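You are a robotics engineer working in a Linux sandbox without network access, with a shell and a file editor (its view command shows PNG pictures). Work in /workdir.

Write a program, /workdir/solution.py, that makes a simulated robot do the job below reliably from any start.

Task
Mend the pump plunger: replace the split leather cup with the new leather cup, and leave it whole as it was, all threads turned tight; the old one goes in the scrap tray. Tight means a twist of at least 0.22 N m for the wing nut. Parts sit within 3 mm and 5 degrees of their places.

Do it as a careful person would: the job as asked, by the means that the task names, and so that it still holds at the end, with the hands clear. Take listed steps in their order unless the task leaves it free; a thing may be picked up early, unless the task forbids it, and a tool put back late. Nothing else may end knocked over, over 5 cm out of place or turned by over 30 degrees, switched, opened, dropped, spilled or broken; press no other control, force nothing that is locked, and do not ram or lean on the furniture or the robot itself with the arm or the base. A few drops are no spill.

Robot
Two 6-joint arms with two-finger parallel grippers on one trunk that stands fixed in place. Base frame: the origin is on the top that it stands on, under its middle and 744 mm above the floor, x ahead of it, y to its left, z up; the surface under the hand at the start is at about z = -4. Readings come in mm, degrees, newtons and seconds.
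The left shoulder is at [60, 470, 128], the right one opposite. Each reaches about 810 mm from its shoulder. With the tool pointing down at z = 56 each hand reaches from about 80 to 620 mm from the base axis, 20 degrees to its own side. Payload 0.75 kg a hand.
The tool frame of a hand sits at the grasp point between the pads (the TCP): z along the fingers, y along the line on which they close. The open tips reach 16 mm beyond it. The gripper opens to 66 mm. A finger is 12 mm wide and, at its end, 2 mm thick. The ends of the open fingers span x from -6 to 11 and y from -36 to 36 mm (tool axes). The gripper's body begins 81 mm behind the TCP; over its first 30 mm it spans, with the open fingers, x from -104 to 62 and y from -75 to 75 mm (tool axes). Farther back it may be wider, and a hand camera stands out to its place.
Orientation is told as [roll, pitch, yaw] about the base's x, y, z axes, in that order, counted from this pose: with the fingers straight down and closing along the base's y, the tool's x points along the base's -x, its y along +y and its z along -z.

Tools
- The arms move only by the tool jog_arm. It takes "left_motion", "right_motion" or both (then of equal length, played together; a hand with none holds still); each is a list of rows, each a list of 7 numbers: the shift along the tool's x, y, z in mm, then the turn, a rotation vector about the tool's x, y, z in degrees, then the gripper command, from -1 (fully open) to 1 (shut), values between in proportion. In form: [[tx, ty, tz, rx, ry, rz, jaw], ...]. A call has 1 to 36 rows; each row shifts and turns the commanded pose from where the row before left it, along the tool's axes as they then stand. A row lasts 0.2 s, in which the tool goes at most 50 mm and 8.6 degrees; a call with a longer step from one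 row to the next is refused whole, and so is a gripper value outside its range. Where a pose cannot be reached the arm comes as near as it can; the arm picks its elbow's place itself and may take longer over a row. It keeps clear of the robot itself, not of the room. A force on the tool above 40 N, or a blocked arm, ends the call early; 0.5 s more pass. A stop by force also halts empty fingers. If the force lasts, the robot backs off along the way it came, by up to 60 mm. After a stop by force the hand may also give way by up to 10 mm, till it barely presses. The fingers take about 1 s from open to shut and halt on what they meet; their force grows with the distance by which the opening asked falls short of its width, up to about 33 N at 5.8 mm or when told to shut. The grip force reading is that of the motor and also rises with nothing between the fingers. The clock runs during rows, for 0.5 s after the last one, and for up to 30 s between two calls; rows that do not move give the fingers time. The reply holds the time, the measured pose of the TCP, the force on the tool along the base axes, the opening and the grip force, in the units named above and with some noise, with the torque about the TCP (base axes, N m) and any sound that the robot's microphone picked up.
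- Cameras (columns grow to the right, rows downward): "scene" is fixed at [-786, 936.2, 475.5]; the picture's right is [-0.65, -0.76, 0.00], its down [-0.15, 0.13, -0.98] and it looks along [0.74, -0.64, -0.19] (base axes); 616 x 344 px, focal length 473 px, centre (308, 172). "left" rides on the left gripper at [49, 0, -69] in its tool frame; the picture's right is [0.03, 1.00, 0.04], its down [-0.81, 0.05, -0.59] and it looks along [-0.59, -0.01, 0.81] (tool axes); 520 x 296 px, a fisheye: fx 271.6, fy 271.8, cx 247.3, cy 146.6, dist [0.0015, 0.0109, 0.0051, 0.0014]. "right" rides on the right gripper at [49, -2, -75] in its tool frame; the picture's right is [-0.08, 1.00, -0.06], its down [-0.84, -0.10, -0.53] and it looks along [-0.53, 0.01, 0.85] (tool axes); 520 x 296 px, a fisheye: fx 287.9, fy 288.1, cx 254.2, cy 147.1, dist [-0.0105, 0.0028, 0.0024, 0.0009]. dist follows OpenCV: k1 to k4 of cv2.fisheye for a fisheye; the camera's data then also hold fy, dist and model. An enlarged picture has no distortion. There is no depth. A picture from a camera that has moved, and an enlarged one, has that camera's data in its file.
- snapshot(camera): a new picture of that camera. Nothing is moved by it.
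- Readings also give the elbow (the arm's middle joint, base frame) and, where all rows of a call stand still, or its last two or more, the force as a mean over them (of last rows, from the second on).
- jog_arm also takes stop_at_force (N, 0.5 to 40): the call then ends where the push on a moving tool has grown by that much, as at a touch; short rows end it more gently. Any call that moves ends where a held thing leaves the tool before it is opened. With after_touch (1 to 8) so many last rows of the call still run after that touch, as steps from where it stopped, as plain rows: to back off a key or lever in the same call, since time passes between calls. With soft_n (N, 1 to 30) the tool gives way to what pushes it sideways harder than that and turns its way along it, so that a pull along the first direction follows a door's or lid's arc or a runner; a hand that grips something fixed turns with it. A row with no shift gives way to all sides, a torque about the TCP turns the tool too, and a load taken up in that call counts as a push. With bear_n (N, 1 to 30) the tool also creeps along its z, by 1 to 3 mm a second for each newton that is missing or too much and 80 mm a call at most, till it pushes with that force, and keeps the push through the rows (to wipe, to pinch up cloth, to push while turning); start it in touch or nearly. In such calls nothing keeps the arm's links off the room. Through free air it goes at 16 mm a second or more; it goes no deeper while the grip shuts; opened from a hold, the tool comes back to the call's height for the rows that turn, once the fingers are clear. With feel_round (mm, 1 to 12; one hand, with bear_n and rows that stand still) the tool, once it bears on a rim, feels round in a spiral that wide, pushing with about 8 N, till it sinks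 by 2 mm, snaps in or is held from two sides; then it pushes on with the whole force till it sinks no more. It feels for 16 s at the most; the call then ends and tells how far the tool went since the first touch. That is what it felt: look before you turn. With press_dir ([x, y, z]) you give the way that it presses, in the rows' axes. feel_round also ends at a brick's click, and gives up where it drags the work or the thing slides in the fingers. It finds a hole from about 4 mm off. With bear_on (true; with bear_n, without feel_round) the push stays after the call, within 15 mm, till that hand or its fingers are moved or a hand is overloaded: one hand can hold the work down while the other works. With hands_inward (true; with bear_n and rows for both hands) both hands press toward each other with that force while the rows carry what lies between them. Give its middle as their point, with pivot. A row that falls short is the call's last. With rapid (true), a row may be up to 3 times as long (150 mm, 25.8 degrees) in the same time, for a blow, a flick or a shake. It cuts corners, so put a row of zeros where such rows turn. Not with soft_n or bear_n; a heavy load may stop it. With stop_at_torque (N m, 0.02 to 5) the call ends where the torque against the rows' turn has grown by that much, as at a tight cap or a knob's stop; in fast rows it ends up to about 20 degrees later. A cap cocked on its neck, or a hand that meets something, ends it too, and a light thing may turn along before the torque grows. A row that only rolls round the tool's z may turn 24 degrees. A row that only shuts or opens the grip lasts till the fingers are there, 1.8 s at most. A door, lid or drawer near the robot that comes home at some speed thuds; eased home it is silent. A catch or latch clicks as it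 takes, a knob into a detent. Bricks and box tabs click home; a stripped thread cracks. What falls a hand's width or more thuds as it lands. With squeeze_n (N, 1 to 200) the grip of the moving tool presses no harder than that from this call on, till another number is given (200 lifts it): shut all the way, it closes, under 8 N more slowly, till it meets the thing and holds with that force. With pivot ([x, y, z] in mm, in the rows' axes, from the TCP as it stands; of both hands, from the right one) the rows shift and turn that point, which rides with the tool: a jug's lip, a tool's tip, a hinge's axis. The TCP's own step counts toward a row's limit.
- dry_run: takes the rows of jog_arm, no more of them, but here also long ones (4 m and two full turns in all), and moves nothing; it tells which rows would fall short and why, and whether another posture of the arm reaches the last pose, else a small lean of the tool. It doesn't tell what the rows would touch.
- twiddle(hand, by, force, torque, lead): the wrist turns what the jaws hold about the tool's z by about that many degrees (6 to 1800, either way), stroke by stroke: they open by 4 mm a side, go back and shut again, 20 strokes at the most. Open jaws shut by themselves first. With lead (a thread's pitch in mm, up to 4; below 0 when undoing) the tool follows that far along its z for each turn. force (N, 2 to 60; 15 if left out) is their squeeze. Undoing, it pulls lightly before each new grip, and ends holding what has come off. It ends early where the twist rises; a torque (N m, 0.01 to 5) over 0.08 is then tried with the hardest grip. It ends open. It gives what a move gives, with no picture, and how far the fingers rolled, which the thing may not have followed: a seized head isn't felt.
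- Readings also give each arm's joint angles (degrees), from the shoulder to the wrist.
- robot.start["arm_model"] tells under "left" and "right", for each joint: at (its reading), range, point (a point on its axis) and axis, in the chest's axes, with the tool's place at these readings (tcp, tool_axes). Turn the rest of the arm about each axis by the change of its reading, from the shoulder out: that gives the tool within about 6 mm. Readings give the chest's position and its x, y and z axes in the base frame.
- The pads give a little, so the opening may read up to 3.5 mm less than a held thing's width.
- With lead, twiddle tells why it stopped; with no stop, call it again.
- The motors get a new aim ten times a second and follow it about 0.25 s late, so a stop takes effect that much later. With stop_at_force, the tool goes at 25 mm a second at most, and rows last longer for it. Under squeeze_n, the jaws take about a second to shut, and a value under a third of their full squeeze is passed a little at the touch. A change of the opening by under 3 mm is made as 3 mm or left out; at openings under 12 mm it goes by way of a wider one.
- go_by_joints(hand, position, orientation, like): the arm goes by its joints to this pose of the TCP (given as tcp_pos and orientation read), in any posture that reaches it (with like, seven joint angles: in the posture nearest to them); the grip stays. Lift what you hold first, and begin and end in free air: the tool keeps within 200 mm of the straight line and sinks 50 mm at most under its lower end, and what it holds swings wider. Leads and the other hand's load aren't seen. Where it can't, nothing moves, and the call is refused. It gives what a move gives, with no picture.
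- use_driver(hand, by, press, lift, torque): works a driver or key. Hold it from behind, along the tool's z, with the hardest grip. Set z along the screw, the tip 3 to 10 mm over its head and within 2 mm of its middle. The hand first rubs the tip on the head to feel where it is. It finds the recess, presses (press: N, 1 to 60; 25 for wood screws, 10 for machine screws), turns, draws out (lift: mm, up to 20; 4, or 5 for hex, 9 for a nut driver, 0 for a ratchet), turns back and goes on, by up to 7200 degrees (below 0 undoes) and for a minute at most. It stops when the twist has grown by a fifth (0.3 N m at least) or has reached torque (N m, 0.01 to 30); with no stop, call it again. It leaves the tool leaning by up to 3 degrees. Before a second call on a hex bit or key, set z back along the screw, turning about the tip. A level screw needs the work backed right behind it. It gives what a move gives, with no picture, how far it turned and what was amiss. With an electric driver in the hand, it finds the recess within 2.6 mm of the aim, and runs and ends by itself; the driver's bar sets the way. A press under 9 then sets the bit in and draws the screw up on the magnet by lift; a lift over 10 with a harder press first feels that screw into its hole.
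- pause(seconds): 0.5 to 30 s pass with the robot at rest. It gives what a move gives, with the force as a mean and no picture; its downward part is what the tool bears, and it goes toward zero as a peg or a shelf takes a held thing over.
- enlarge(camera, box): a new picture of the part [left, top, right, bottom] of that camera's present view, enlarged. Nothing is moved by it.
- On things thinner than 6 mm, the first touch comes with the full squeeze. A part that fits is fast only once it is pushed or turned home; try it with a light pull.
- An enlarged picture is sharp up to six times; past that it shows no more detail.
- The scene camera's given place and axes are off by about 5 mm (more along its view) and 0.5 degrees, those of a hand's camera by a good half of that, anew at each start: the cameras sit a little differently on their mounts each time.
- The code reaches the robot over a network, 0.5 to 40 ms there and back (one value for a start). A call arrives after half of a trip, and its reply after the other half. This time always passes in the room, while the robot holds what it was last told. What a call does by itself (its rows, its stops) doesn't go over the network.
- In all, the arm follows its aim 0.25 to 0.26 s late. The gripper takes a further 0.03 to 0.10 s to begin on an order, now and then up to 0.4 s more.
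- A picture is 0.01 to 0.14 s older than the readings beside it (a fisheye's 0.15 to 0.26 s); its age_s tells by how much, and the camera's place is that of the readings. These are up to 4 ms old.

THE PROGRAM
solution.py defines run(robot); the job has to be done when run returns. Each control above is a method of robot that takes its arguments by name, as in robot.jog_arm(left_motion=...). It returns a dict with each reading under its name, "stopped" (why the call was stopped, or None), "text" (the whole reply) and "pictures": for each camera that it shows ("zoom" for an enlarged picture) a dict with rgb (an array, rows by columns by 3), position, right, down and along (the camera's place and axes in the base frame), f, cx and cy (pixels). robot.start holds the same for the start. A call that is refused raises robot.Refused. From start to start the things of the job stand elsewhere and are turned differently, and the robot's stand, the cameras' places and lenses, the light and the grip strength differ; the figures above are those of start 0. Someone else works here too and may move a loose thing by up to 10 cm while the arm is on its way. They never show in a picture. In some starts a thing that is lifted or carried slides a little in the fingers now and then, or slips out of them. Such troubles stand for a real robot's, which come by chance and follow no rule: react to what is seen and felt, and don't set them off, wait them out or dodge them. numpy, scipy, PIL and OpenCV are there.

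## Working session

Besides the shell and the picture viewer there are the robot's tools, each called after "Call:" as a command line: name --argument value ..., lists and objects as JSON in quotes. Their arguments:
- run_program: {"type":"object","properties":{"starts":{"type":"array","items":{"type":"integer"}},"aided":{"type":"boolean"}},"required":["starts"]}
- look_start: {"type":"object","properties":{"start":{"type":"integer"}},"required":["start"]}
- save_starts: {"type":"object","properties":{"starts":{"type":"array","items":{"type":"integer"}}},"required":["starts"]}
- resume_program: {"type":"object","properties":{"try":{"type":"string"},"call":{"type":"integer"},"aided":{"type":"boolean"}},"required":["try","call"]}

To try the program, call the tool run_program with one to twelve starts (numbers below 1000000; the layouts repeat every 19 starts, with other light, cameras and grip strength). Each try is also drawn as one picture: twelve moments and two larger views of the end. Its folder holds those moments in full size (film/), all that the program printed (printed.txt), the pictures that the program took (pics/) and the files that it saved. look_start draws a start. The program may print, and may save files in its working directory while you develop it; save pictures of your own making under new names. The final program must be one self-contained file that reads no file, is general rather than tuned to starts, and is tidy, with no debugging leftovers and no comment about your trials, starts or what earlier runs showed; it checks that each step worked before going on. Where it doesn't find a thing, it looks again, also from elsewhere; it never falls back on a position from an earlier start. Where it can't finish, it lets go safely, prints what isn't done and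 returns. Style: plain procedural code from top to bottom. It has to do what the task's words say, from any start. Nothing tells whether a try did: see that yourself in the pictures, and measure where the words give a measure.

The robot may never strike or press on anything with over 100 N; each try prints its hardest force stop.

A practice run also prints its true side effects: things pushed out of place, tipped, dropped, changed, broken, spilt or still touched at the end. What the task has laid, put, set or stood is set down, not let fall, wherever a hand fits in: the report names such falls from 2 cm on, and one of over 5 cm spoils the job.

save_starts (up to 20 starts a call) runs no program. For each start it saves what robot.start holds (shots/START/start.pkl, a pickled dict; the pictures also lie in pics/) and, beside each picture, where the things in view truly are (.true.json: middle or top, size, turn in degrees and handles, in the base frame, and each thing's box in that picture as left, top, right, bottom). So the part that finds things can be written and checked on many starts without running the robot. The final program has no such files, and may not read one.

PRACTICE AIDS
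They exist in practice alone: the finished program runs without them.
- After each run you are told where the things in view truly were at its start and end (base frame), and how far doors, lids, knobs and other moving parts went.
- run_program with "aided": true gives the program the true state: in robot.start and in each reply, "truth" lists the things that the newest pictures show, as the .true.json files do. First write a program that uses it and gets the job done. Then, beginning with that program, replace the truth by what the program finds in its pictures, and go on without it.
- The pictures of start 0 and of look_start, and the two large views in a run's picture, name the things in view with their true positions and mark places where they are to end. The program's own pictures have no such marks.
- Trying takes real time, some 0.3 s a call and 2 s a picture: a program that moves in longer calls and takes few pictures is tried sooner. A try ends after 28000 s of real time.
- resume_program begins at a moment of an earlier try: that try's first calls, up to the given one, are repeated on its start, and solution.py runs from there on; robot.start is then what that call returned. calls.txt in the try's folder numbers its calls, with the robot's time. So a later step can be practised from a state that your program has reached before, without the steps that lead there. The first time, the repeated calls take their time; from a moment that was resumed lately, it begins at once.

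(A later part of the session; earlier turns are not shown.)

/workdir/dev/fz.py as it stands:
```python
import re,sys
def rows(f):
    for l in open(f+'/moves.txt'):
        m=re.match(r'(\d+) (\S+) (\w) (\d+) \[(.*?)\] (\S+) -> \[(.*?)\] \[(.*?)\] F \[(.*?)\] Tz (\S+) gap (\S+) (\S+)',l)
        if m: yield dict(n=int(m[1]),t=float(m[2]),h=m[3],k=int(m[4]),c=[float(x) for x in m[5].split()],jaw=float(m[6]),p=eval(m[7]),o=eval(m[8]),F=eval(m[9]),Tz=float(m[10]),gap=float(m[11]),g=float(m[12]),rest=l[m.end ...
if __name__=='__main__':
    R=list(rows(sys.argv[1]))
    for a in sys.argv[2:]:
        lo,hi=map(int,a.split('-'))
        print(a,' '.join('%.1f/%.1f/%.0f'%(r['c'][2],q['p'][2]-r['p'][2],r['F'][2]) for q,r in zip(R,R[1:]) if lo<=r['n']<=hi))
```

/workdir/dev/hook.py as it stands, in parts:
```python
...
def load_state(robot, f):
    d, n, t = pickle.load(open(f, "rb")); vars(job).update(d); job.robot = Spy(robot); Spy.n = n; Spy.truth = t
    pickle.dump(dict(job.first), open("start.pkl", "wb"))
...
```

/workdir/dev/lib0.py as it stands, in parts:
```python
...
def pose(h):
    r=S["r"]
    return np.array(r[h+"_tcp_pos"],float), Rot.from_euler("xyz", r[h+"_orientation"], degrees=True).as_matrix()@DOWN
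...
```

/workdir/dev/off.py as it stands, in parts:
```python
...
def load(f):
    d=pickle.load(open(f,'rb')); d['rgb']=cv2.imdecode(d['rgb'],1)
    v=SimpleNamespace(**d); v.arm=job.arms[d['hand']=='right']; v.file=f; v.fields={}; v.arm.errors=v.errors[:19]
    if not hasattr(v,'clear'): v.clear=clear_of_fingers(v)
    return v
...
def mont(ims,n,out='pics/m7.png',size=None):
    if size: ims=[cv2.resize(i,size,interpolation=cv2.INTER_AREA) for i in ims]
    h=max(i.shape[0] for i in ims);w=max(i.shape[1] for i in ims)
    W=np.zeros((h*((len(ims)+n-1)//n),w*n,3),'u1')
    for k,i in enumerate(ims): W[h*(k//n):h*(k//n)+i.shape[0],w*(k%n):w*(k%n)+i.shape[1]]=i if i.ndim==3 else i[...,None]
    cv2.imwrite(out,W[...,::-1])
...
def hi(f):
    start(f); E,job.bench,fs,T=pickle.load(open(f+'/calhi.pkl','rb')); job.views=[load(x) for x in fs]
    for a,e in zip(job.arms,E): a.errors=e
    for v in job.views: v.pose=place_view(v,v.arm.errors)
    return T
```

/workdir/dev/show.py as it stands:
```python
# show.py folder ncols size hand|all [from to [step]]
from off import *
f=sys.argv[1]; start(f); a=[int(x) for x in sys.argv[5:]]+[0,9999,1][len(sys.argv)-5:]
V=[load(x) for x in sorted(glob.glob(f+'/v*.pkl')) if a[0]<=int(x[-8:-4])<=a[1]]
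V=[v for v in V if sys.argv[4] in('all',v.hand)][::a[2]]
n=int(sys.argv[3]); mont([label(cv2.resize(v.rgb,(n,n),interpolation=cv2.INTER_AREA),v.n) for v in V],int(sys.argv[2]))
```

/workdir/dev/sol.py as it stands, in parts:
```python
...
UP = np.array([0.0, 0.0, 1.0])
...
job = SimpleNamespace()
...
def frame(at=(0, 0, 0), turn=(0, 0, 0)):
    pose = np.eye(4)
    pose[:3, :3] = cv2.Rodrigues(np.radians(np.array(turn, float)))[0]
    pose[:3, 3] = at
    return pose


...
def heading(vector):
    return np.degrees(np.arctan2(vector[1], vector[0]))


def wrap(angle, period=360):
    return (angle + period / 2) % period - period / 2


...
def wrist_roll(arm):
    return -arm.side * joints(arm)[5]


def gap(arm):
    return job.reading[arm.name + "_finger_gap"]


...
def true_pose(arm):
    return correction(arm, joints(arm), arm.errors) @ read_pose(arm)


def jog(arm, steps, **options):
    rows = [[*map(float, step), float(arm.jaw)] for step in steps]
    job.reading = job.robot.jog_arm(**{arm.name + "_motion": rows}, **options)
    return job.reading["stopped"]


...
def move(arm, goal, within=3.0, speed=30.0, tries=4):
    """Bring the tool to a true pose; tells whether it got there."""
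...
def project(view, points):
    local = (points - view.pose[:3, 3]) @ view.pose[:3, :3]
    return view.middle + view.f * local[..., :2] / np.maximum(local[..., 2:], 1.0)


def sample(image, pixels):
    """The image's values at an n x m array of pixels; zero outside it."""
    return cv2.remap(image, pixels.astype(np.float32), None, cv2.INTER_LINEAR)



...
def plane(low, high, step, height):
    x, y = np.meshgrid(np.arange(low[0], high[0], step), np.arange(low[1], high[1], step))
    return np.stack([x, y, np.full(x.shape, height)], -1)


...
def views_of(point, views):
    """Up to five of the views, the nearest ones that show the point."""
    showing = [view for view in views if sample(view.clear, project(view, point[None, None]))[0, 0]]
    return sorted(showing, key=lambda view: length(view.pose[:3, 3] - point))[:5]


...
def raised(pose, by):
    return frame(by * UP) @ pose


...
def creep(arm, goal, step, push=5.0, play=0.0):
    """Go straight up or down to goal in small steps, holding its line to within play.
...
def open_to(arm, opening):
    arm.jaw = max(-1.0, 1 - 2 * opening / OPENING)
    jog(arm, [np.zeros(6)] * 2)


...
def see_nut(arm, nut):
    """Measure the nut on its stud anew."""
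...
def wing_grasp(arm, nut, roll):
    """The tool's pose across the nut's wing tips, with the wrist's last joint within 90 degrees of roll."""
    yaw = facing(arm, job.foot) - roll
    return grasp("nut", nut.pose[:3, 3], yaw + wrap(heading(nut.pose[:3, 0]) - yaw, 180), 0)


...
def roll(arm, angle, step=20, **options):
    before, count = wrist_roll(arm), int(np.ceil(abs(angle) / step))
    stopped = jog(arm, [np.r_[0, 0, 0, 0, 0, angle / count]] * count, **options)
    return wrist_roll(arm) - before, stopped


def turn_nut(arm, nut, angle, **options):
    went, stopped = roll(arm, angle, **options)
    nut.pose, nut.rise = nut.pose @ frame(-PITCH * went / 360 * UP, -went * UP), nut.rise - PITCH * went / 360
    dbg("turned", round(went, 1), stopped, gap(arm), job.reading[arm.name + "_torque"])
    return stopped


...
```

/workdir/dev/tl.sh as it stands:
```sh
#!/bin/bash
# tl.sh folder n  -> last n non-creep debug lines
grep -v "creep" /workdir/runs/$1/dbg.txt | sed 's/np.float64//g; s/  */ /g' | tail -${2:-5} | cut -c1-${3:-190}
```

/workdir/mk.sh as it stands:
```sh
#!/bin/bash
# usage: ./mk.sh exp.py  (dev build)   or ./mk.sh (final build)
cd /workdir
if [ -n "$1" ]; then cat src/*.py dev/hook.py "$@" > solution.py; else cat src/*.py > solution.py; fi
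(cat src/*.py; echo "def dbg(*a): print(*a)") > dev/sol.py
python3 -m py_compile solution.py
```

```bash
cd /workdir && dev/tl.sh 015_start42 62 150 | grep -v STATE; for s in 41 43; do echo == $s; dev/tl.sh 015_start$s 7 230 | grep -v "STATE\|ODD"; done
```

```text
[765 849] put_on upper cup -2.2
[767 849] hold upper cup [ 1.06 0.19 17.41] 0.56 was [ 0.35 0.31 18.81] tilt [-0.26 0.07 0.35 0.42 1.44 -0. ] 0.58 gap 56.0 55.6
[781 859] seated [-0.37 0.89 -1.44] 0.66
[781 859] pick_up follower left [227.07 302.8 -1.5 ] [30.42] 270 0
[788 871] seen [227.13 302.71 -1.21] 0.78
[798 878] hold follower [ 1.94 0.24 25.38] 0.75 was [ 2.18 0. 24.77] tilt [ 0.16 -0.01 -0.16 -0.02 -0.53 0. ] 0.76 gap 32.8 33.0
[800 880] hold follower [ 1.65 0.09 25.47] 0.76 was [ 1.94 0.24 25.38] tilt [ 0.23 0.04 -0.27 0.2 -0.83 -0. ] 0.77 gap 32.8 33.0
[808 892] hold follower [ 1.77 0.38 25.84] 0.76 was [ 1.65 0.09 25.47] tilt [ 0.2 0.02 -0.24 -0.1 -0.79 -0. ] 0.78 gap 32.4 33.0
[834 911] put_on follower -0.8
[836 911] hold follower [ 1.69 0.33 25.84] 0.75 was [ 1.77 0.38 25.84] tilt [-0.06 -0. 0.11 0.03 0.12 -0. ] 0.76 gap 32.4 33.0
[843 916] seated [-0.36 -0.58 0.63] 0.74
[843 916] pick_up collar left [173.54 233.47 -2.17] [25.12] 300 0
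[850 926] seen [173.2 233.43 -2.48] 0.84
[861 934] hold collar [ 1.12 0.02 17.88] 0.85 was [ 1.23 0. 18.3 ] tilt [ 0.07 0.01 -0.13 -0.05 -0.19 -0. ] 0.85 gap 26.8 26.8
[863 936] hold collar [ 1.07 0.2 18.17] 0.78 was [ 1.12 0.02 17.88] tilt [ 0.09 -0. -0.06 -0.03 -0.45 -0. ] 0.8 gap 26.8 26.8
[869 945] hold collar [ 0.99 0.32 18.13] 0.81 was [ 1.07 0.2 18.17] tilt [ 0.18 0.03 -0.19 0.22 -0.77 0. ] 0.82 gap 26.4 26.8
[904 970] put_on collar -0.8
[906 970] hold collar [ 1.32 0.22 18.41] 0.85 was [ 0.99 0.32 18.13] tilt [-0.07 -0.01 0.13 0.04 0.21 -0. ] 0.85 gap 26.4 26.8
[913 976] seated [ 0.49 -0.04 0.38] 0.86
[913 976] pick_up wing nut left [199.79 150.05 -0.3 ] [30.38] 285 0
[920 986] seen [199.92 149.71 -1.28] 0.76
[931 994] hold wing nut [-0.3 0.13 20.31] 0.77 was [-0.54 0. 21.04] tilt [ 0.01 -0.07 0.1 -0.36 -0.27 -0.09] 0.77 gap 42.4 42.2
[933 996] hold wing nut [-0.3 0.31 20.26] 0.74 was [-0.3 0.13 20.31] tilt [ 0.01 -0.08 0.09 -0.31 -0.26 -0.12] 0.74 gap 42.4 42.2
[940 1007] hold wing nut [-0.45 0.06 20.67] 0.78 was [-0.3 0.31 20.26] tilt [-0.03 -0.06 0.07 -0.31 -0.02 -0.22] 0.78 gap 42.4 42.2
[959 1021] put_on wing nut -0.5
[961 1021] hold wing nut [ 0.14 0.04 19.83] 0.71 was [-0.45 0.06 20.67] tilt [-0.23 0.03 -0.73 -0.15 2.88 -0.17] 0.78 gap 42.4 42.2
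[962 1021] nut [-0.78 0.25 -0.44] 0.46 [ 0.6 -1.34 7.81] 89.7 0.76 in tool [ 0.24 0.1 20.75]
[963 1023] start [ -0.29 0.28 -7.57 2.64 -0.91 -39.73] [-7.1, 9.9, -1.9] [-0.41, -0.21, 0.14]
[964 1024] start [ -0.1 0.7 -6.55 1.38 -2.68 -40.23] [-3.0, 3.9, 5.4] [-0.17, -0.27, 0.08]
[965 1026] start [ 0.08 0.77 -6.45 -0.64 -3.25 -40.04] [-4.6, 4.1, 3.7] [-0.24, -0.21, 0.07]
[966 1028] start [ 0.24 0.82 -6.14 -2.46 -2.47 -39.95] [-5.4, 4.7, 0.8] [-0.09, -0.07, 0.08]
[967 1030] start [ 0.39 0.63 -5.96 -3.15 -0.62 -39.82] [-0.6, -2.0, 3.1] [0.33, 0.37, 0.09]
[968 1032] start [ 0.28 0.23 -5.98 -2.36 1.33 -40. ] [5.6, -9.8, 8.3] [0.46, 0.39, 0.06]
[969 1033] start [ 0.06 0.02 -5.79 -0.77 2.54 -40.22] [1.6, -7.2, 6.5] [0.18, -0.05, 0.05]
[970 1035] start [ -0.05 0.07 -5.68 1.37 2.38 -39.84] [-6.4, 9.1, -6.2] [-0.08, -0.19, 0.1]
[971 1035] nut [-0.87 -0.32 -0.18] 0.49 [0.63 0.06 5.12] 130.6 0.75 in tool [-0.83 0.04 21.17]
[975 1039] nut [-0.26 -0.49 -0.32] 0.48 [0.03 0.64 5.67] 133.9 0.67 in tool [-0.07 -1.91 20.21]
[979 1045] turned 179.3 None 42.4 [0.07, 0.02, 0.04]
[983 1049] nut [-0.37 -0.25 0.14] 0.47 [0.08 0.53 4.91] -45.5 0.66 in tool [ 0.36 0.3 20.21]
[987 1056] turned 179.4 None 42.4 [0.36, 0.17, 0.04]
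[991 1060] nut [-0.45 -0.33 0.18] 0.47 [0.11 0.51 4.37] 131.1 0.65 in tool [ 1.51 -0.46 20.69]
[994 1064] turned 179.0 None 42.4 [0.31, 0.21, 0.04]
[998 1068] nut [ 0.21 -0.12 -0.02] 0.46 [0.02 0.59 3.89] -45.8 0.66 in tool [-1.02 -0.21 19.66]
[1002 1075] turned 179.4 None 42.4 [0.24, 0.27, 0.06]
[1006 1078] nut [ 0.1 -0.21 0.04] 0.46 [-0.02 0.6 3.24] 135.9 0.65 in tool [ 1.22 0.03 23.57]
[1011 1086] turned 179.2 None 42.4 [-0.01, 0.07, 0.09]
[1015 1090] nut [-0.87 -0.85 0.37] 0.46 [0.18 0.56 1.95] -42.7 0.67 in tool [-2.09 -1.2 25.13]
[1019 1101] turned 179.6 None 42.4 [-0.35, -0.08, 0.07]
[1023 1106] nut [-0.49 -0.12 0.9 ] 0.46 [0.22 0.22 0.78] 133.2 0.65 in tool [ 1.17 0.69 19.45]
[1028 1118] turned 179.5 None 42.4 [-0.06, 0.07, 0.09]
[1032 1122] nut [-0.29 -0.21 0.43] 0.46 [0.04 0.62 1.3 ] -43.7 0.67 in tool [-1.15 -0.87 21.82]
[1035 1133] turned 179.1 None 42.4 [-0.33, -0.04, 0.07]
[1039 1136] nut [-0.39 -0.47 -0.01] 0.46 [0.08 0.53 0.72] 137.4 0.66 in tool [ 1.29 0.52 25.41]
[1044 1142] ODD ['stopped in row 24 (left hand): the torque grew by the amount asked; the commanded pose is now the measured one']
[1044 1148] turned 114.2 stopped in row 24 (left hand): the torque grew by the amount asked; the commanded pose is now the measured one 42.0 [-0.14, -
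[1045 1148] nut [-0.65 -0.74 -0.32] 0.45 [0.71 0.41 0.25] 28.4 0.67 in tool [-3.08 0.09 23.65]
[1047 1150] nut [-0.66 -0.66 0.21] 0.46 [0.89 0.45 0.32] 28.6 0.65 in tool [-2.86 0.05 22.65]
== 41
[974 1041] nut [-0.02 -0.04 -0.51] 0.47 [ 0.06 -0.09 1.75] -84.7 0.68 in tool [ 0.63 0.45 20.45]
[978 1053] turned 179.6 None 45.6 [0.22, -0.23, 0.05]
[982 1057] nut [-0.27 -0.26 -0.21] 0.48 [ 0.07 -0.46 1.55] 91.9 0.7 in tool [-0.43 -0.75 22.92]
[985 1068] turned 174.4 stopped in row 36 (right hand): the torque grew by the amount asked; the commanded pose is now the measured one 45.6 [-0.23, 0.22, -0.3]
[986 1068] nut [-0. -0.49 -0.43] 0.5 [0.04 0.81 0.93] -80.9 0.73 in tool [-0.68 0.17 23.61]
[988 1069] nut [0.04 0.05 0.49] 0.49 [0.15 0.62 0.18] -80.9 0.71 in tool [-0.17 -0.09 23.44]
== 43
[1050 1121] turned 179.5 None 42.0 [-0.22, 0.15, 0.05]
[1054 1125] nut [0.07 0.08 0.64] 0.54 [ 0.03 -0.24 0.01] 90.8 0.65 in tool [-0.46 -0.4 23.12]
[1057 1130] turned 27.4 stopped in row 7 (right hand): the torque grew by the amount asked; the commanded pose is now the measured one 42.7 [0.24, -0.01, -0.23]
[1058 1130] nut [ 0.19 -0.05 -0.1 ] 0.53 [-0.12 0.03 -0.27] 64.1 0.69 in tool [-0.76 -0.08 23.73]
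[1060 1131] nut [-0.02 0.12 0.4 ] 0.52 [-0.19 -0.04 -0.25] 64.0 0.7 in tool [-0.72 0.2 23.22]
```

```bash
cd /workdir && ls runs/015_start4[123]/state_near*; tail -12 runs/015_start42/calls.txt | cut -c1-150; cat > dev/e5.py <<'E'
def stage(name): pass
def watch(arm): pass
def run(robot):
    load_state(robot, "/workdir/runs/015_start42/state_near1043.pkl")
    arm = job.arms[0]; nut = job.parts[-1]
    r0 = wrist_roll(arm); out = []
    roll(arm, 60, 10)
    for k in range(70):
        went, stopped = roll(arm, 3)
        out.append("%.1f/%.2f/%.1f" % (wrist_roll(arm) - r0, job.reading["left_torque"][2], gap(arm)))
        if stopped or "heard" in job.reading["text"]: print(stopped, job.reading["text"][-200:]); break
    print(" ".join(out))
E
./mk.sh dev/e5.py
```

```text
runs/015_start42/state_near1027.pkl
runs/015_start42/state_near1034.pkl
runs/015_start42/state_near1043.pkl
runs/015_start43/state_near1043.pkl
runs/015_start43/state_near1049.pkl
runs/015_start43/state_near1056.pkl
1039 1136.4 s enlarge
1040 1137.7 s jog_arm
1041 1138.8 s jog_arm
1042 1139.9 s jog_arm
1043 1141.8 s jog_arm
1044 1148.2 s jog_arm
1045 1148.2 s enlarge
1046 1150.1 s jog_arm
1047 1150.1 s enlarge
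1048 1151.7 s jog_arm
1049 1153.2 s jog_arm
1050 1157.5 s jog_arm
```

Call:
resume_program --try "015_start42" --call 1043 --aided true

```text
start 42: the program ran to its end; ended at 1196 s after 71 calls; force stops 0; side effects: pl nut is still touched; picture: runs/016_start42/film.png
truly, at the start (base frame, mm): leather cup middle [263.0, 216.0, 7.0], turned 112.0 degrees; brass spacer middle [306.0, 42.0, 111.0], turned -95.0 degrees; leather cup middle [306.0, 42.0, 116.0], turned -95.0 degrees; brass follower middle [306.0, 42.0, 131.0], turned -95.0 degrees; steel collar middle [306.0, 42.0, 144.0], turned -95.0 degrees; wing nut middle [306.0, 42.0, 160.0], turned -95.0 degrees; split leather cup middle [306.0, 42.0, 94.0], turned -95.0 degrees; scrap top [253.0, -218.0, 3.0], turned -91.0 degrees; plunger leaflet middle [574.0, 82.0, 129.0], turned -83.0 degrees; scrap tray middle [253.0, -218.0, 11.0], turned -91.0 degrees
truly, at the end (base frame, mm): leather cup middle [306.0, 42.0, 94.0], turned 68.0 degrees; leather cup middle [306.0, 42.0, 116.0], turned -95.0 degrees; brass follower middle [305.0, 42.0, 131.0], turned -94.0 degrees; steel collar middle [306.0, 42.0, 144.0], turned -80.0 degrees; wing nut middle [306.0, 42.0, 160.0], turned 83.0 degrees; split leather cup middle [256.0, -220.0, 11.0], turned -139.0 degrees; scrap top [253.0, -218.0, 3.0], turned -91.0 degrees; plunger leaflet middle [574.0, 82.0, 129.0], turned -83.0 degrees; scrap tray middle [253.0, -218.0, 11.0], turned -91.0 degrees
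62.4/0.05/42.4 65.5/0.08/42.4 68.2/0.08/42.4 71.3/0.14/42.4 74.1/0.12/42.4 77.1/0.17/42.4 80.3/0.12/42.4 83.4/0.10/42.4 86.3/0.20/42.4 89.1/0.14/42.4 91.6/0.22/42.4 95.5/0.08/42.4 98.4/0.12/42.4 101.7/0.07/42.4 104.3/0.13/42.4 107.0/0.22/42.4 109.5/0.31/42.4 112.8/0.20/42.4 115.6/0.24/42.4 118.3/0.34/42.4 121.5/0.35/42.4 124.2/0.40/42.4 128.0/0.15/42.4 131.4/0.12/42.4 134.5/0.08/42.4 137.0/0.13/42.4 140.3/0.12/42.4 142.9/0.20/42.4 145.5/0.31/42.4 147.9/0.46/42.4 151.6/0.38/42.4 155.2/0.14/42.4 157.7/0.25/42.4 160.4/0.29/42.4 163.8/0.26/41.6 166.8/0.28/41.2 169.8/0.31/40.8 173.6/0.07/39.6 177.2/-0.07/27.2 179.5/0.14/27.2 182.9/0.08/26.4 185.2/0.18/25.6 190.5/-0.56/21.2 193.2/-0.47/18.8 194.1/-0.42/17.6 194.1/-0.41/17.6 194.1/-0.42/17.6 194.1/-0.45/17.6 194.1/-0.37/17.6 194.0/-0.30/17.2 194.0/-0.27/17.2 193.9/-0.28/17.2 193.8/-0.31/17.2 193.8/-0.19/17.2 193.8/-0.21/17.2 193.8/-0.20/17.2 193.7/-0.15/17.2 193.7/-0.20/17.2 193.6/-0.21/17.2 193.6/-0.20/17.2 193.4/-0.16/17.2 193.4/-0.18/17.2 193.3/-0.11/17.2 193.3/-0.07/17.2 193.3/-0.11/17.2 193.3/-0.15/17.2 193.3/-0.07/17.2 193.3/-0.10/17.2 193.3/-0.10/17.2 193.3/-0.10/17.2
```

```bash
cd /workdir && cat > dev/e5.py <<'E'
def stage(name): pass
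def watch(arm): pass
def run(robot):
    load_state(robot, "/workdir/runs/015_start42/state_near1043.pkl")
    arm = job.arms[0]; nut = job.parts[-1]
    turn_nut(arm, nut, 45); open_to(arm, 66); see_nut(arm, nut)
    move(arm, raised(true_pose(arm), 25), 5)
    goal = wing_grasp(arm, nut, -70) @ frame(turn=(0, 0, -55))
    move(arm, raised(goal, 25)); open_to(arm, 29)
    see_nut(arm, nut)
    creep(arm, goal, 4)
    out = []
    h0 = heading(nut.pose[:3, 0])
    for k in range(100):
        stopped = jog(arm, [np.r_[0, 0, 0, 0, 0, .75]] * 4 + [np.zeros(6)] * 0)
        out.append("%.2f" % (job.reading["left_torque"][2]))
        if k % 4 == 3:
            nut.pose = nut.pose @ frame(turn=-6 * UP); see_nut(arm, nut)
            out.append("[%.0f n%.0f]" % (wrap(h0 - heading(true_pose(arm)[:3, 1]) + 90), wrap(h0 - heading(nut.pose[:3, 0]))))
        if stopped or "heard" in job.reading["text"] or job.reading["left_torque"][2] > 1.6 or wrist_roll(arm) > 170: print(stopped, job.reading["text"][-100:]); break
    print(" ".join(out))
E
./mk.sh dev/e5.py
```

```text
(no output)
```

Call:
resume_program --try "015_start42" --call 1043 --aided true

```text
start 42: the program ran to its end; ended at 1161 s after 19 calls; force stops 0; side effects: the hand isn't clear of pl follower; picture: runs/017_start42/film.png
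truly, at the start (base frame, mm): leather cup middle [263.0, 216.0, 7.0], turned 112.0 degrees; brass spacer middle [306.0, 42.0, 111.0], turned -95.0 degrees; leather cup middle [306.0, 42.0, 116.0], turned -95.0 degrees; brass follower middle [306.0, 42.0, 131.0], turned -95.0 degrees; steel collar middle [306.0, 42.0, 144.0], turned -95.0 degrees; wing nut middle [306.0, 42.0, 160.0], turned -95.0 degrees; split leather cup middle [306.0, 42.0, 94.0], turned -95.0 degrees; scrap top [253.0, -218.0, 3.0], turned -91.0 degrees; plunger leaflet middle [574.0, 82.0, 129.0], turned -83.0 degrees; scrap tray middle [253.0, -218.0, 11.0], turned -91.0 degrees
truly, at the end (base frame, mm): leather cup middle [306.0, 42.0, 94.0], turned 68.0 degrees; leather cup middle [306.0, 42.0, 116.0], turned -95.0 degrees; brass follower middle [305.0, 42.0, 131.0], turned -94.0 degrees; steel collar middle [306.0, 42.0, 144.0], turned -80.0 degrees; wing nut middle [306.0, 42.0, 160.0], turned 179.0 degrees; split leather cup middle [256.0, -220.0, 11.0], turned -139.0 degrees; scrap top [253.0, -218.0, 3.0], turned -91.0 degrees; plunger leaflet middle [574.0, 82.0, 129.0], turned -83.0 degrees; scrap tray middle [253.0, -218.0, 11.0], turned -91.0 degrees
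None ]
chest position: [0.1, -0.1, 128.1]
chest axes: [[1.0, 0.0, 0.0], [0.0, 1.0, 0.0], [0.0, 0.0, 1.0]]
0.02 0.01 0.08 0.04 [-43 n-0] 0.04
```

```bash
cd /workdir && sed -i 's/wing_grasp(arm, nut, -70)/wing_grasp(arm, nut, -10)/' dev/e5.py && ./mk.sh dev/e5.py
```

```text
(no output)
```

Call:
resume_program --try "015_start42" --call 1043

```text
start 42: the program ran to its end; ended at 1245 s after 96 calls; force stops 0; side effects: pl nut is still touched; picture: runs/018_start42/film.png
truly, at the start (base frame, mm): leather cup middle [263.0, 216.0, 7.0], turned 112.0 degrees; brass spacer middle [306.0, 42.0, 111.0], turned -95.0 degrees; leather cup middle [306.0, 42.0, 116.0], turned -95.0 degrees; brass follower middle [306.0, 42.0, 131.0], turned -95.0 degrees; steel collar middle [306.0, 42.0, 144.0], turned -95.0 degrees; wing nut middle [306.0, 42.0, 160.0], turned -95.0 degrees; split leather cup middle [306.0, 42.0, 94.0], turned -95.0 degrees; scrap top [253.0, -218.0, 3.0], turned -91.0 degrees; plunger leaflet middle [574.0, 82.0, 129.0], turned -83.0 degrees; scrap tray middle [253.0, -218.0, 11.0], turned -91.0 degrees
truly, at the end (base frame, mm): leather cup middle [306.0, 42.0, 94.0], turned 68.0 degrees; leather cup middle [306.0, 42.0, 115.0], turned -95.0 degrees; brass follower middle [305.0, 42.0, 131.0], turned -94.0 degrees; steel collar middle [306.0, 42.0, 144.0], turned -81.0 degrees; wing nut middle [306.0, 42.0, 160.0], turned 93.0 degrees; split leather cup middle [256.0, -220.0, 11.0], turned -139.0 degrees; scrap top [253.0, -218.0, 3.0], turned -91.0 degrees; plunger leaflet middle [574.0, 82.0, 129.0], turned -83.0 degrees; scrap tray middle [253.0, -218.0, 11.0], turned -91.0 degrees
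None ]
chest position: [0.1, -0.1, 128.1]
chest axes: [[1.0, 0.0, 0.0], [0.0, 1.0, 0.0], [0.0, 0.0, 1.0]]
0.01 0.01 0.03 0.05 [136 n-0] 0.06 0.09 0.06 0.04 [148 n8] 0.09 0.06 0.09 0.10 [160 n18] 0.09 0.12 0.13 0.18 [172 n28] 0.18 0.14 0.09 0.17 [-176 n38] 0.26 0.36 0.22 0.29 [-164 n49] 0.25 0.53 0.61 0.68 [-154 n59] 0.68 0.83 0.89 0.92 [-143 n69] 1.02 1.07 1.15 1.20 [-132 n80] 1.28 1.39 0.36 0.33 [-117 n85] 0.25 0.23 0.24 0.19 [-105 n85] 0.21 0.24 0.27 0.19 [-93 n85] 0.29 0.29 0.28 0.26 [-82 n85] 0.37 0.36 0.25 0.14 [-69 n85] 0.28 0.20 0.19 0.06 [-57 n86] 0.08 0.14 0.14 0.13 [-45 n86] 0.20 0.28
```

```bash
cd /workdir && python3 - <<'E'
import sys; sys.path.insert(0,'dev')
from fz import rows
R=list(rows('runs/018_start42'))
for r in R[12:62:3]: print(r['n'],r['p'],r['o'],r['F'],r['Tz'],r['gap'],r['g'])
R=list(rows('runs/016_start42'))
for r in R[12:38:2]: print(r['n'],r['p'],r['o'],r['F'],r['Tz'],r['gap'],r['g'])
E
python3 dev/show.py runs/018_start42 6 250 all 0 1110 2
```

```text
1058 (304.2, 44.4, 173.1) (-1.6, 0.8, -37.6) (5.7, -12.0, 2.0) 0.01 28.8 0.1
1061 (304.5, 44.7, 173.1) (-1.5, 0.5, -46.5) (7.5, -12.5, 1.6) 0.05 28.8 0.4
1065 (303.5, 44.0, 173.1) (-1.8, 0.2, -55.5) (1.2, -3.4, -3.5) 0.06 29.2 0.3
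1069 (303.5, 43.9, 173.2) (-1.8, -0.1, -64.5) (2.7, -7.3, -1.5) 0.06 29.2 1.1
1073 (303.1, 43.7, 173.4) (-1.8, -0.4, -73.5) (2.7, -8.1, -2.8) 0.09 29.2 0.1
1076 (302.9, 43.8, 173.4) (-1.7, -0.6, -82.2) (0.9, -3.1, -4.1) 0.18 29.2 0.1
1080 (303.1, 44.2, 173.4) (-1.7, -0.7, -91.3) (0.2, -2.5, -5.2) 0.09 29.6 0.7
1084 (302.9, 45.2, 174.2) (-1.7, -1.0, -99.6) (-5.6, 6.4, -10.6) 0.36 29.6 1.0
1088 (303.0, 45.4, 174.2) (-1.4, -1.2, -108.7) (7.9, -15.3, 6.2) 0.25 29.6 2.0
1091 (303.1, 45.8, 174.2) (-1.2, -1.3, -116.1) (-4.2, 7.6, -8.7) 0.68 30.0 1.7
1095 (303.5, 46.3, 174.6) (-1.1, -1.5, -124.4) (3.7, -6.4, 1.4) 0.89 30.4 3.7
1099 (303.9, 46.8, 174.5) (-1.0, -1.8, -132.6) (-1.0, 0.1, -1.1) 1.07 30.8 3.7
1103 (304.3, 47.1, 174.5) (-0.7, -1.8, -140.7) (4.3, -8.6, 2.0) 1.28 30.8 4.2
1106 (306.8, 48.8, 174.9) (-0.4, -1.3, -153.2) (4.8, -3.9, 0.3) 0.33 32.8 8.9
1110 (309.6, 50.4, 175.5) (-0.1, -1.3, -162.2) (-0.4, 7.5, -3.8) 0.24 32.4 7.9
1114 (312.3, 50.5, 175.9) (0.5, -0.9, -171.1) (0.7, 10.6, -8.9) 0.24 30.0 2.2
1118 (315.4, 50.2, 176.3) (1.0, -0.5, -179.7) (4.3, 2.2, -7.8) 0.29 30.0 1.8
1056 (306.1, 44.4, 175.3) (-0.2, -1.5, -137.3) (4.9, -9.7, 8.9) 0.08 42.4 23.6
1058 (306.1, 44.4, 175.2) (0.0, -1.5, -143.5) (5.0, -8.2, 8.8) 0.07 42.4 23.9
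1060 (306.1, 44.3, 175.2) (0.1, -1.6, -148.8) (2.7, -4.5, 4.5) 0.22 42.4 24.1
1062 (306.4, 44.4, 175.1) (0.3, -1.5, -154.6) (5.5, -8.6, 8.2) 0.2 42.4 24.3
1064 (306.5, 44.3, 174.9) (0.4, -1.5, -160.1) (0.4, -0.5, 1.4) 0.34 42.4 23.8
1066 (306.3, 44.1, 174.9) (0.6, -1.5, -166.0) (2.3, -4.5, 4.2) 0.4 42.4 23.8
1068 (306.4, 44.0, 174.8) (0.8, -1.3, -173.2) (7.6, -13.7, 12.4) 0.12 42.4 24.4
1070 (306.4, 43.9, 174.7) (1.0, -1.2, -178.9) (8.7, -12.8, 11.8) 0.13 42.4 24.1
1072 (306.4, 43.9, 174.7) (1.1, -1.0, 175.3) (6.7, -9.2, 7.7) 0.2 42.4 23.9
1074 (306.3, 43.8, 174.6) (1.2, -0.9, 170.2) (5.6, -10.4, 8.4) 0.46 42.4 23.8
1076 (305.9, 44.1, 174.5) (1.3, -0.8, 162.9) (9.1, -15.5, 13.2) 0.14 42.4 24.0
1078 (305.9, 44.0, 174.5) (1.4, -0.7, 157.7) (-0.5, -0.2, 1.5) 0.29 42.4 23.0
1080 (304.9, 44.4, 174.2) (1.4, -0.8, 151.2) (0.0, -1.8, 4.4) 0.28 41.2 21.4
```

View /workdir/pics/m7.png

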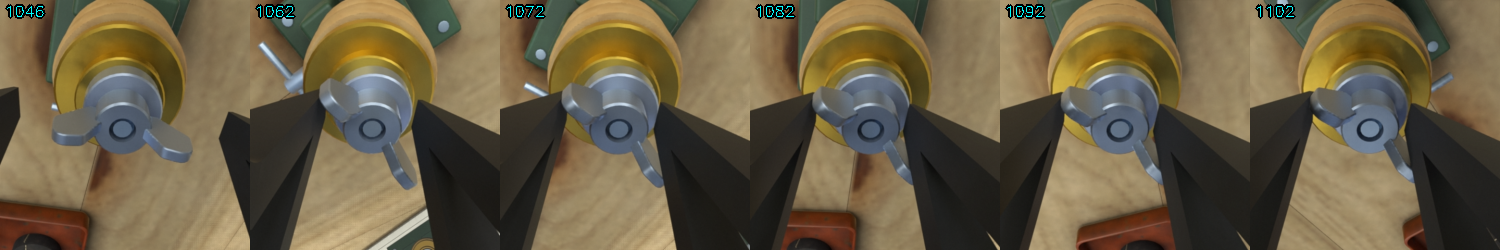

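```bash
cd /workdir && cat > dev/e5.py <<'E'
def stage(name): pass
def watch(arm): pass
def run(robot):
    load_state(robot, "/workdir/runs/015_start42/state_near1043.pkl")
    arm = job.arms[0]; nut = job.parts[-1]
    h0 = heading(nut.pose[:3, 0])
    def steps(n, lim):
        out = []
        for k in range(n):
            stopped = jog(arm, [np.r_[0, 0, 0, 0, 0, .75]] * 4)
            out.append("%.2f" % (job.reading["left_torque"][2]))
            if k % 3 == 2:
                nut.pose = nut.pose @ frame(turn=-5 * UP); see_nut(arm, nut)
                out.append("[%.0f n%.0f]" % (wrap(h0 - heading(true_pose(arm)[:3, 1]), 180) + 90, wrap(h0 - heading(nut.pose[:3, 0]))))
            if stopped or "heard" in job.reading["text"] or job.reading["left_torque"][2] > lim: print(stopped); break
        print(" ".join(out))
    turn_nut(arm, nut, 70)
    steps(21, 2)
    open_to(arm, 66); see_nut(arm, nut)
    move(arm, raised(true_pose(arm), 25), 5)
    goal = wing_grasp(arm, nut, -10) @ frame(turn=(0, 0, -55))
    move(arm, raised(goal, 25)); open_to(arm, 26)
    see_nut(arm, nut)
    creep(arm, goal, 4)
    steps(24, 2.5)
E
./mk.sh dev/e5.py
```

```text
(no output)
```

Call:
resume_program --try "015_start42" --call 1043

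```text
start 42: the program ran to its end; ended at 1204 s after 60 calls; force stops 0; side effects: pl nut is still touched; picture: runs/019_start42/film.png
truly, at the start (base frame, mm): leather cup middle [263.0, 216.0, 7.0], turned 112.0 degrees; brass spacer middle [306.0, 42.0, 111.0], turned -95.0 degrees; leather cup middle [306.0, 42.0, 116.0], turned -95.0 degrees; brass follower middle [306.0, 42.0, 131.0], turned -95.0 degrees; steel collar middle [306.0, 42.0, 144.0], turned -95.0 degrees; wing nut middle [306.0, 42.0, 160.0], turned -95.0 degrees; split leather cup middle [306.0, 42.0, 94.0], turned -95.0 degrees; scrap top [253.0, -218.0, 3.0], turned -91.0 degrees; plunger leaflet middle [574.0, 82.0, 129.0], turned -83.0 degrees; scrap tray middle [253.0, -218.0, 11.0], turned -91.0 degrees
truly, at the end (base frame, mm): leather cup middle [306.0, 42.0, 94.0], turned 68.0 degrees; leather cup middle [306.0, 42.0, 116.0], turned -95.0 degrees; brass follower middle [305.0, 42.0, 131.0], turned -94.0 degrees; steel collar middle [305.0, 43.0, 144.0], turned -81.0 degrees; wing nut middle [306.0, 42.0, 160.0], turned 81.0 degrees; split leather cup middle [256.0, -220.0, 11.0], turned -139.0 degrees; scrap top [253.0, -218.0, 3.0], turned -91.0 degrees; plunger leaflet middle [574.0, 82.0, 129.0], turned -83.0 degrees; scrap tray middle [253.0, -218.0, 11.0], turned -91.0 degrees
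stopped in row 4 (left hand): the held thing left the tool; the commanded pose is now the measured one
0.05 0.07 0.09 [79 n81] 0.07 0.09 0.05 [87 n91] 0.05 0.36
0.04 0.05 0.06 [52 n109] 0.06 0.00 0.07 [61 n115] 0.03 0.04 0.06 [70 n125] 0.01 0.06 0.04 [80 n138] 0.03 0.03 -0.01 [89 n138] 0.06 0.04 0.06 [97 n138] 0.13 0.95 1.50 [101 n139] 1.57 1.69 1.75 [108 n146]
```

```bash
cd /workdir && python3 - <<'E'
import sys; sys.path.insert(0,'dev')
from fz import rows
R=list(rows('runs/019_start42'))
for r in R[5:24]: print(r['n'],r['p'],r['o'],r['F'],r['Tz'],r['gap'],r['g'])
E
grep "\] nut" runs/019_start42/dbg.txt | head -9 | cut -c1-130; python3 dev/show.py runs/019_start42 7 220 all 0 1080 1
```

```text
1050 (305.8, 44.6, 175.1) (-0.5, -1.5, -126.3) (3.5, -6.9, 7.0) 0.09 42.4 24.5
1051 (305.8, 44.6, 175.1) (-0.4, -1.5, -129.3) (6.1, -9.2, 11.4) 0.05 42.4 24.2
1053 (305.9, 44.6, 175.1) (-0.3, -1.5, -132.4) (7.2, -11.0, 11.1) 0.05 42.4 23.9
1054 (304.7, 46.3, 172.2) (-1.0, -1.4, -133.9) (5.2, -11.3, 4.2) 0.36 21.6 23.8
1055 (304.5, 45.7, 172.3) (-0.9, -1.5, -133.9) (-3.3, 4.9, -4.1) 0.01 66.0 0.0
1057 (302.9, 48.0, 199.6) (-1.1, -1.5, -135.1) (-7.0, 11.1, -8.0) 0.05 66.0 0.0
1058 (304.7, 46.5, 204.4) (1.5, 0.6, 93.3) (2.0, -7.0, 6.3) 0.03 66.0 0.0
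1059 (305.0, 46.2, 195.4) (1.6, 0.2, 94.5) (1.5, -3.0, 5.4) -0.05 66.0 0.1
1060 (306.6, 43.1, 196.7) (1.7, 0.3, 94.5) (-9.7, 16.3, -7.5) 0.01 66.0 0.0
1061 (306.4, 43.1, 196.7) (1.7, 0.3, 94.5) (-2.2, 2.9, 0.8) 0.01 26.0 0.0
1063 (306.7, 43.8, 192.6) (1.8, 0.4, 94.6) (9.3, -17.9, 6.7) 0.01 26.0 0.0
1064 (306.4, 44.1, 191.2) (1.8, 0.4, 94.6) (10.8, -18.5, 5.8) 0.01 26.0 0.0
1065 (306.0, 44.5, 188.0) (1.5, 1.0, 94.6) (10.3, -17.3, 6.0) -0.01 26.0 0.1
1066 (306.4, 45.2, 183.5) (1.4, 0.9, 94.2) (10.0, -17.1, 5.2) -0.01 26.0 0.1
1067 (306.4, 44.8, 179.6) (1.4, 0.9, 94.2) (11.1, -16.8, 5.4) -0.02 26.0 0.1
1068 (306.4, 45.2, 178.7) (1.4, 0.8, 94.2) (6.8, -11.5, 3.4) -0.01 26.0 0.0
1069 (306.5, 45.5, 176.7) (1.4, 0.7, 94.2) (8.2, -13.9, 4.6) -0.03 26.0 0.0
1070 (306.4, 44.9, 174.8) (1.4, 0.8, 94.2) (8.1, -12.9, 4.8) 0.0 26.0 0.1
1071 (306.4, 45.2, 172.7) (1.4, 0.8, 94.2) (8.0, -13.7, 5.3) -0.07 26.0 0.1
[1048 1147] nut [-0.68 -0.64 -0.33] 0.46 [0.67 0.46 0.24] 55.9 0.65 in tool [-0.32  0.22 23.64]
[1052 1151] nut [-0.73 -0.5  -0.02] 0.45 [ 0.62  0.39 -0.2 ] 46.8 0.63 in tool [-0.28  0.1  23.79]
[1056 1156] nut [-0.7  -0.32 -0.23] 0.48 [0.87 0.46 0.6 ] 38.6 0.28 in tool [ 0.19  2.09 20.37]
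[1062 1165] nut [-0.56  0.22  0.01] 0.54 [ 0.7  -0.96  1.33] 36.2 0.29 in tool [-0.49  0.11 43.77]
[1075 1176] nut [-0.69 -0.18  0.  ] 0.53 [ 0.61 -0.62  0.62] 28.3 0.38 in tool [ 1.11 -0.07 20.64]
[1079 1180] nut [-0.67 -0.07  0.01] 0.54 [ 0.5  -0.39  0.15] 22.1 0.4 in tool [ 1.17 -1.35 21.17]
[1083 1184] nut [-0.6  -0.04 -0.06] 0.53 [ 0.48 -0.26  0.14] 12.7 0.4 in tool [ 0.87 -1.2  22.18]
[1087 1188] nut [-0.94 -0.15 -0.08] 0.54 [ 0.45 -0.45  0.48] -0.3 0.65 in tool [ 0.96 -1.21 21.86]
[1091 1192] nut [-0.57 -0.31  0.31] 0.55 [ 0.45 -0.1  -0.36] -0.5 0.65 in tool [-0.   -1.6  22.29]
```

View /workdir/pics/m7.png

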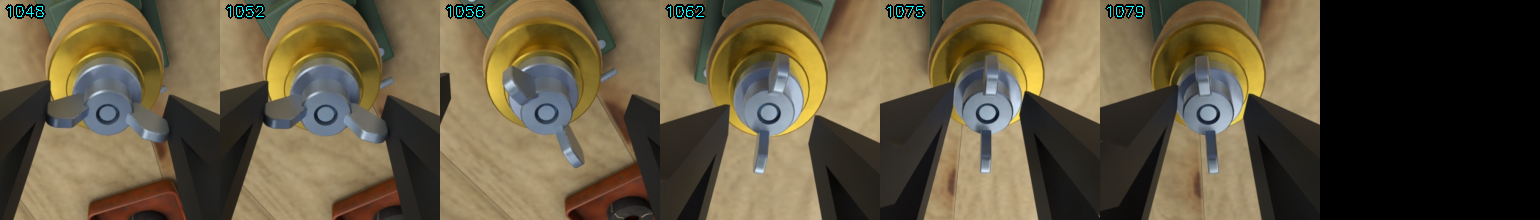

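```bash
cd /workdir && sed -i 's/015_start42\/state_near1043/015_start43\/state_near1056/; s/job.arms\[0\]/job.arms[1]/; s/left_torque/right_torque/g; s/    turn_nut(arm, nut, 70)//; s/steps(21, 2)/steps(24, 2)/; s/steps(24, 2.5)/steps(12, 2.5)/' dev/e5.py && ./mk.sh dev/e5.py
```

```text
(no output)
```

Call:
resume_program --try "015_start43" --call 1056

```text
start 43: the program ran to its end; ended at 1182 s after 54 calls; force stops 0; side effects: pl nut is still touched; picture: runs/020_start43/film.png
truly, at the start (base frame, mm): leather cup middle [139.0, -55.0, 92.0], turned 84.0 degrees; leather cup middle [259.0, -151.0, 4.0], turned -12.0 degrees; brass follower middle [139.0, -55.0, 130.0], turned 84.0 degrees; steel collar middle [139.0, -55.0, 143.0], turned 84.0 degrees; wing nut middle [139.0, -55.0, 159.0], turned 84.0 degrees; split leather cup middle [139.0, -55.0, 114.0], turned 84.0 degrees; scrap top [291.0, 93.0, 0.0], turned 63.0 degrees
truly, at the end (base frame, mm): leather cup middle [293.0, 92.0, 8.0], turned 123.0 degrees; leather cup middle [139.0, -56.0, 92.0], turned 9.0 degrees; brass follower middle [139.0, -55.0, 130.0], turned 105.0 degrees; steel collar middle [139.0, -55.0, 143.0], turned 74.0 degrees; wing nut middle [139.0, -55.0, 159.0], turned -37.0 degrees; split leather cup middle [139.0, -56.0, 114.0], turned 78.0 degrees; scrap top [294.0, 93.0, 0.0], turned 63.0 degrees; scrap tray middle [294.0, 93.0, 8.0], turned 63.0 degrees; plunger leaflet middle [-210.0, 33.0, 121.0], turned 69.0 degrees
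stopped in row 4 (right hand): the held thing left the tool; the commanded pose is now the measured one
0.08 0.10 0.12 [8 n9] 0.12 0.22 0.28 [16 n17] 0.31 0.35 0.37 [25 n25] 0.43 0.50 0.55 [33 n32] 0.60 0.59 0.37 [43 n37] 0.26 -0.23
0.06 -0.01 0.03 [167 n33] 0.16 0.15 0.31 [175 n34] 0.57 0.55 0.83 [1 n39] 1.26 1.33 1.98 [7 n39]
```

```bash
cd /workdir && python3 - <<'E'
import pickle,glob
d=pickle.load(open(sorted(glob.glob('runs/015_start42/v*.pkl'))[-1],'rb'))
print([t for t in d['truth'] if 'nut' in t['name']]); print([t['name'] for t in d['truth']])
E
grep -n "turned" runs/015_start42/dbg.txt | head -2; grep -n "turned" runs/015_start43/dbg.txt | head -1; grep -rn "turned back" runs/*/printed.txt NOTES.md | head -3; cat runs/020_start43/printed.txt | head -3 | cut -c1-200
```

```text
[{'name': 'wing nut', 'centre': [306.0, 42.0, 160.0], 'size': [43.0, 17.0, 23.0], 'yaw': 119.0, 'tilt': 0, 'foot_top_z': [148.0, 171.0]}]
['leather cup', 'brass spacer', 'leather cup', 'brass follower', 'steel collar', 'wing nut', 'split leather cup', 'scrap', 'plunger leaflet', 'scrap tray']
10:[100 162] turned -179.6 None 42.4 [-0.09, -0.11, -0.04]
12:[108 173] turned -179.3 None 42.4 [-0.1, 0.04, -0.06]
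10:[103 164] turned -179.3 None 42.7 [-0.37, 0.11, -0.05]
stopped in row 4 (right hand): the held thing left the tool; the commanded pose is now the measured one
0.08 0.10 0.12 [8 n9] 0.12 0.22 0.28 [16 n17] 0.31 0.35 0.37 [25 n25] 0.43 0.50 0.55 [33 n32] 0.60 0.59 0.37 [43 n37] 0.26 -0.23
0.06 -0.01 0.03 [167 n33] 0.16 0.15 0.31 [175 n34] 0.57 0.55 0.83 [1 n39] 1.26 1.33 1.98 [7 n39]
```

```bash
cd /workdir && tail -22 runs/015_start44/dbg.txt | sed 's/  */ /g' | cut -c1-140 | head -18; grep -h -A0 "pull" runs/015*/dbg.txt | awk '{printf "%s %.1f %.1f; ", $1, $4, $5}'; echo; grep -B8 "put_on wing" runs/015_start39/dbg.txt | sed 's/  */ /g' | cut -c1-140; grep -B3 "left the tool" runs/015_start38/dbg.txt | sed 's/  */ /g' | cut -c1-140;  grep -h "left the tool" runs/015_start{38,45}/moves.txt | cut -c1-150
```

```text
[150 236] turned -179.0 None 41.4 [0.36, 0.07, -0.08]
[151 237] creep [-0.09 -0.07 5.93 0.03 -0. -0.5 ] 0.1 [-1.9, -7.6, 2.2]
[152 237] creep [-0.14 -0.08 5.92 0.03 0. -0.49] 0.0 [-4.1, -15.7, -9.8]
[153 238] creep [-0.1 -0.07 5.95 0.22 -0.1 -0.58] -0.0 [-5.2, -15.8, -12.5]
[154 239] creep [-0.09 -0.17 5.89 0.53 -0.17 -0.54] 0.1 [-5.9, -14.8, -12.4]
[155 240] creep [-0.08 -0.11 5.86 0.52 -0.17 -0.34] 0.0 [-2.9, -9.1, -10.9]
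[156 240] creep [-0.08 -0.11 5.86 0.56 -0.08 -0.34] 0.0 [-4.4, -14.3, -15.3]
[157 240] nut [ 0.06 0.17 -0.15] 0.56 [0.12 0.3 7.76] 62.5 0.7 in tool [ 1.57 0.2 23.14]
[157 240] pull 0.14151596344618156 7.764464490029042
[160 244] nut [-0.19 0.09 -0.06] 0.56 [-0.31 -0.39 8.48] 58.0 0.69 in tool [ 1.49 0.43 27.07]
[164 251] turned -179.3 None 41.4 [0.41, 0.18, -0.11]
[165 252] creep [-0.09 -0.01 5.89 0.03 0. -0.3 ] 0.1 [0.7, 3.7, -0.4]
[166 252] creep [-0.09 -0.01 5.89 0.03 0. -0.3 ] 0.0 [-2.1, -4.8, -9.3]
[167 253] creep [ 0.44 0.54 3.27 0.17 0.02 -0.46] 2.6 [-3.7, -16.0, -22.2]
[168 254] creep [ 0.37 -0.02 -1.74 0.01 0.13 -0.5 ] 5.0 [-4.3, -15.2, -15.6]
[169 254] nut [-0.06 0.01 0.01] 0.46 [ 0.34 0.86 11.67] -118.6 0.67 in tool [ 1.47 0.13 28.35]
[169 254] pull 7.740564761271628 11.670169918180989
[171 255] hold wing nut [ 1.51 0.26 31.74] 0.43 was [ 1.49 0. 29.25] tilt [ 0.15 -0.05 -0.14 -0.21 -0.85 3.39] 0.7 gap 40.3 41.4
[208 5.6 12.9; -- 0.0 0.0; [175 0.3 7.5; -- 0.0 0.0; [198 5.5 8.7; -- 0.0 0.0; [214 7.0 14.6; -- 0.0 0.0; [171 0.2 8.3; -- 0.0 0.0; [184 6.1 16.0; -- 0.0 0.0; [168 6.9 15.0; -- 0.0 0.0; [209 7.8 16.8; -- 0.0 0.0; [175 0.8 8.4; -- 0.0 0.0; [188 6.2 9.3; -- 0.0 0.0; [202 5.6 14.9; -- 0.0 0.0; [157 0.1 7.8; -- 0.0 0.0; [169 7.7 11.7; -- 0.0 0.0; [161 0.3 7.9; -- 0.0 0.0; [175 5.7 9.1; -- 0.0 0.0; [189 5.9 15.0; 
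[938 981] hold wing nut [-1.36 -0.06 21.14] 0.76 was [-1.12 0.19 21.32] tilt [ 0. -0.07 -0.01 -0.37 0. -0.07] 0.76 gap 41.2 41.5
[938 981] STATE nut 938
[946 992] hold wing nut [-1.14 0.19 23.88] 0.69 was [-1.36 -0.06 21.14] tilt [ 0.1 -0.05 -0.47 0. 0.55 0.27] 0.7 gap 41.2 41.5
[947 993] creep [ -0.36 1.16 -17.77 -0.11 -0.01 0.08] 0.2 [0.7, 3.4, -2.7]
[948 994] creep [ -1.5 0.3 -19.81 -0.37 0.29 0.18] 2.0 [-3.0, -10.2, -6.4]
[949 995] creep [ -1.02 0. -20.11 -0.44 0.36 0.08] 0.3 [-3.4, -9.9, -5.2]
[950 996] creep [ -0.43 -1. -19.9 -0.72 0.38 0.08] -0.2 [-1.3, -7.3, -3.4]
[951 996] creep [ -0.01 -0.9 -19.92 -0.58 0.37 0.08] 0.0 [0.8, 0.6, 1.4]
[951 996] put_on wing nut 17.9
[225 333] creep [ -0.07 -0.77 -10.83 -0.09 0.27 0.22] -3.8 [1.2, -0.7, 5.9]
[226 333] creep [ 1.02 -0.52 -6.81 0.07 0.06 0.37] -4.0 [0.7, 0.4, 5.8]
[227 334] creep [ 0.89 -1.2 -3.5 0.18 0.06 0.5 ] -3.3 [0.8, 0.7, 5.9]
[228 334] ODD ['stopped in row 1 (right hand): the held thing left the tool; the commanded pose is now the measured one']
--
[419 521] creep [-0.45 0.38 21.73 0.2 -0.02 0.08] 4.9 [1.1, 1.6, -9.1]
[420 522] creep [-0.66 -0.19 15.82 0.2 -0.02 0.02] 5.9 [0.6, 0.8, -8.5]
[421 522] creep [-0.45 0.02 10.4 0.04 0.12 0.07] 5.4 [1.9, 1.5, -6.9]
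[422 522] ODD ['stopped in row 1 (right hand): the held thing left the tool; the commanded pose is now the measured one']
228 335.3 r 1 [-0.1  0.   2.1 -0.  -0.  -0.2] 1.0 -> [120.3, -288.2, 14.5] [-0.4, 1.3, 75.4] F [-1.5, 3.2, 2.8] Tz 0.01 gap 17.2 32.6 stopped in row 1
422 523.6 r 1 [ 0.2 -0.3 -5.  -0.  -0.  -0. ] 1.0 -> [214.9, -38.6, 180.5] [-3.3, 1.8, 74.8] F [0.2, 0.0, 1.0] Tz 0.01 gap 0.0 26.1 stopped in row 1 (
793 845.3 l 7 [ -6.8   0.1 -34.3  -0.   -1.7   0. ] 1.0 -> [215.4, 234.5, 47.2] [0.2, 0.7, -57.6] F [1.0, -1.8, 0.8] Tz 0.02 gap 0.0 24.1 stopped in r
```

```bash
cd /workdir
cat > dev/t17.py <<'E'
from off import *
ims=[]
for f in sorted(glob.glob('runs/01[01]_*'))[:14]:
    T=hi(f); t=T['scrap tray']; print(f[-2:],t['size'],round(T['new']['size'][0]/56,2),end='; ')
    c=np.array(t['centre']); v=views_of(c,job.views)[0]
    g=plane(c[:2]-100,c[:2]+100,1,job.bench+20)
    ims.append(sample(v.rgb,project(v,g)))
mont(ims,7)
E
python3 dev/t17.py
```

```text
23 [137.0, 113.0, 25.0] 0.98; 26 [125.0, 116.0, 27.0] 0.98; 27 [135.0, 113.0, 27.0] 0.93; 31 [129.0, 119.0, 24.0] 1.05; 32 [139.0, 112.0, 24.0] 0.93; 33 [127.0, 117.0, 23.0] 0.93; 34 [139.0, 117.0, 26.0] 1.0; 35 [131.0, 117.0, 24.0] 0.95; 36 [124.0, 118.0, 23.0] 1.0; 37 [124.0, 113.0, 26.0] 1.05; 20 [138.0, 107.0, 24.0] 0.96; 21 [137.0, 112.0, 26.0] 1.02; 25 [137.0, 103.0, 26.0] 0.96; 29 [133.0, 107.0, 27.0] 0.95; 
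```

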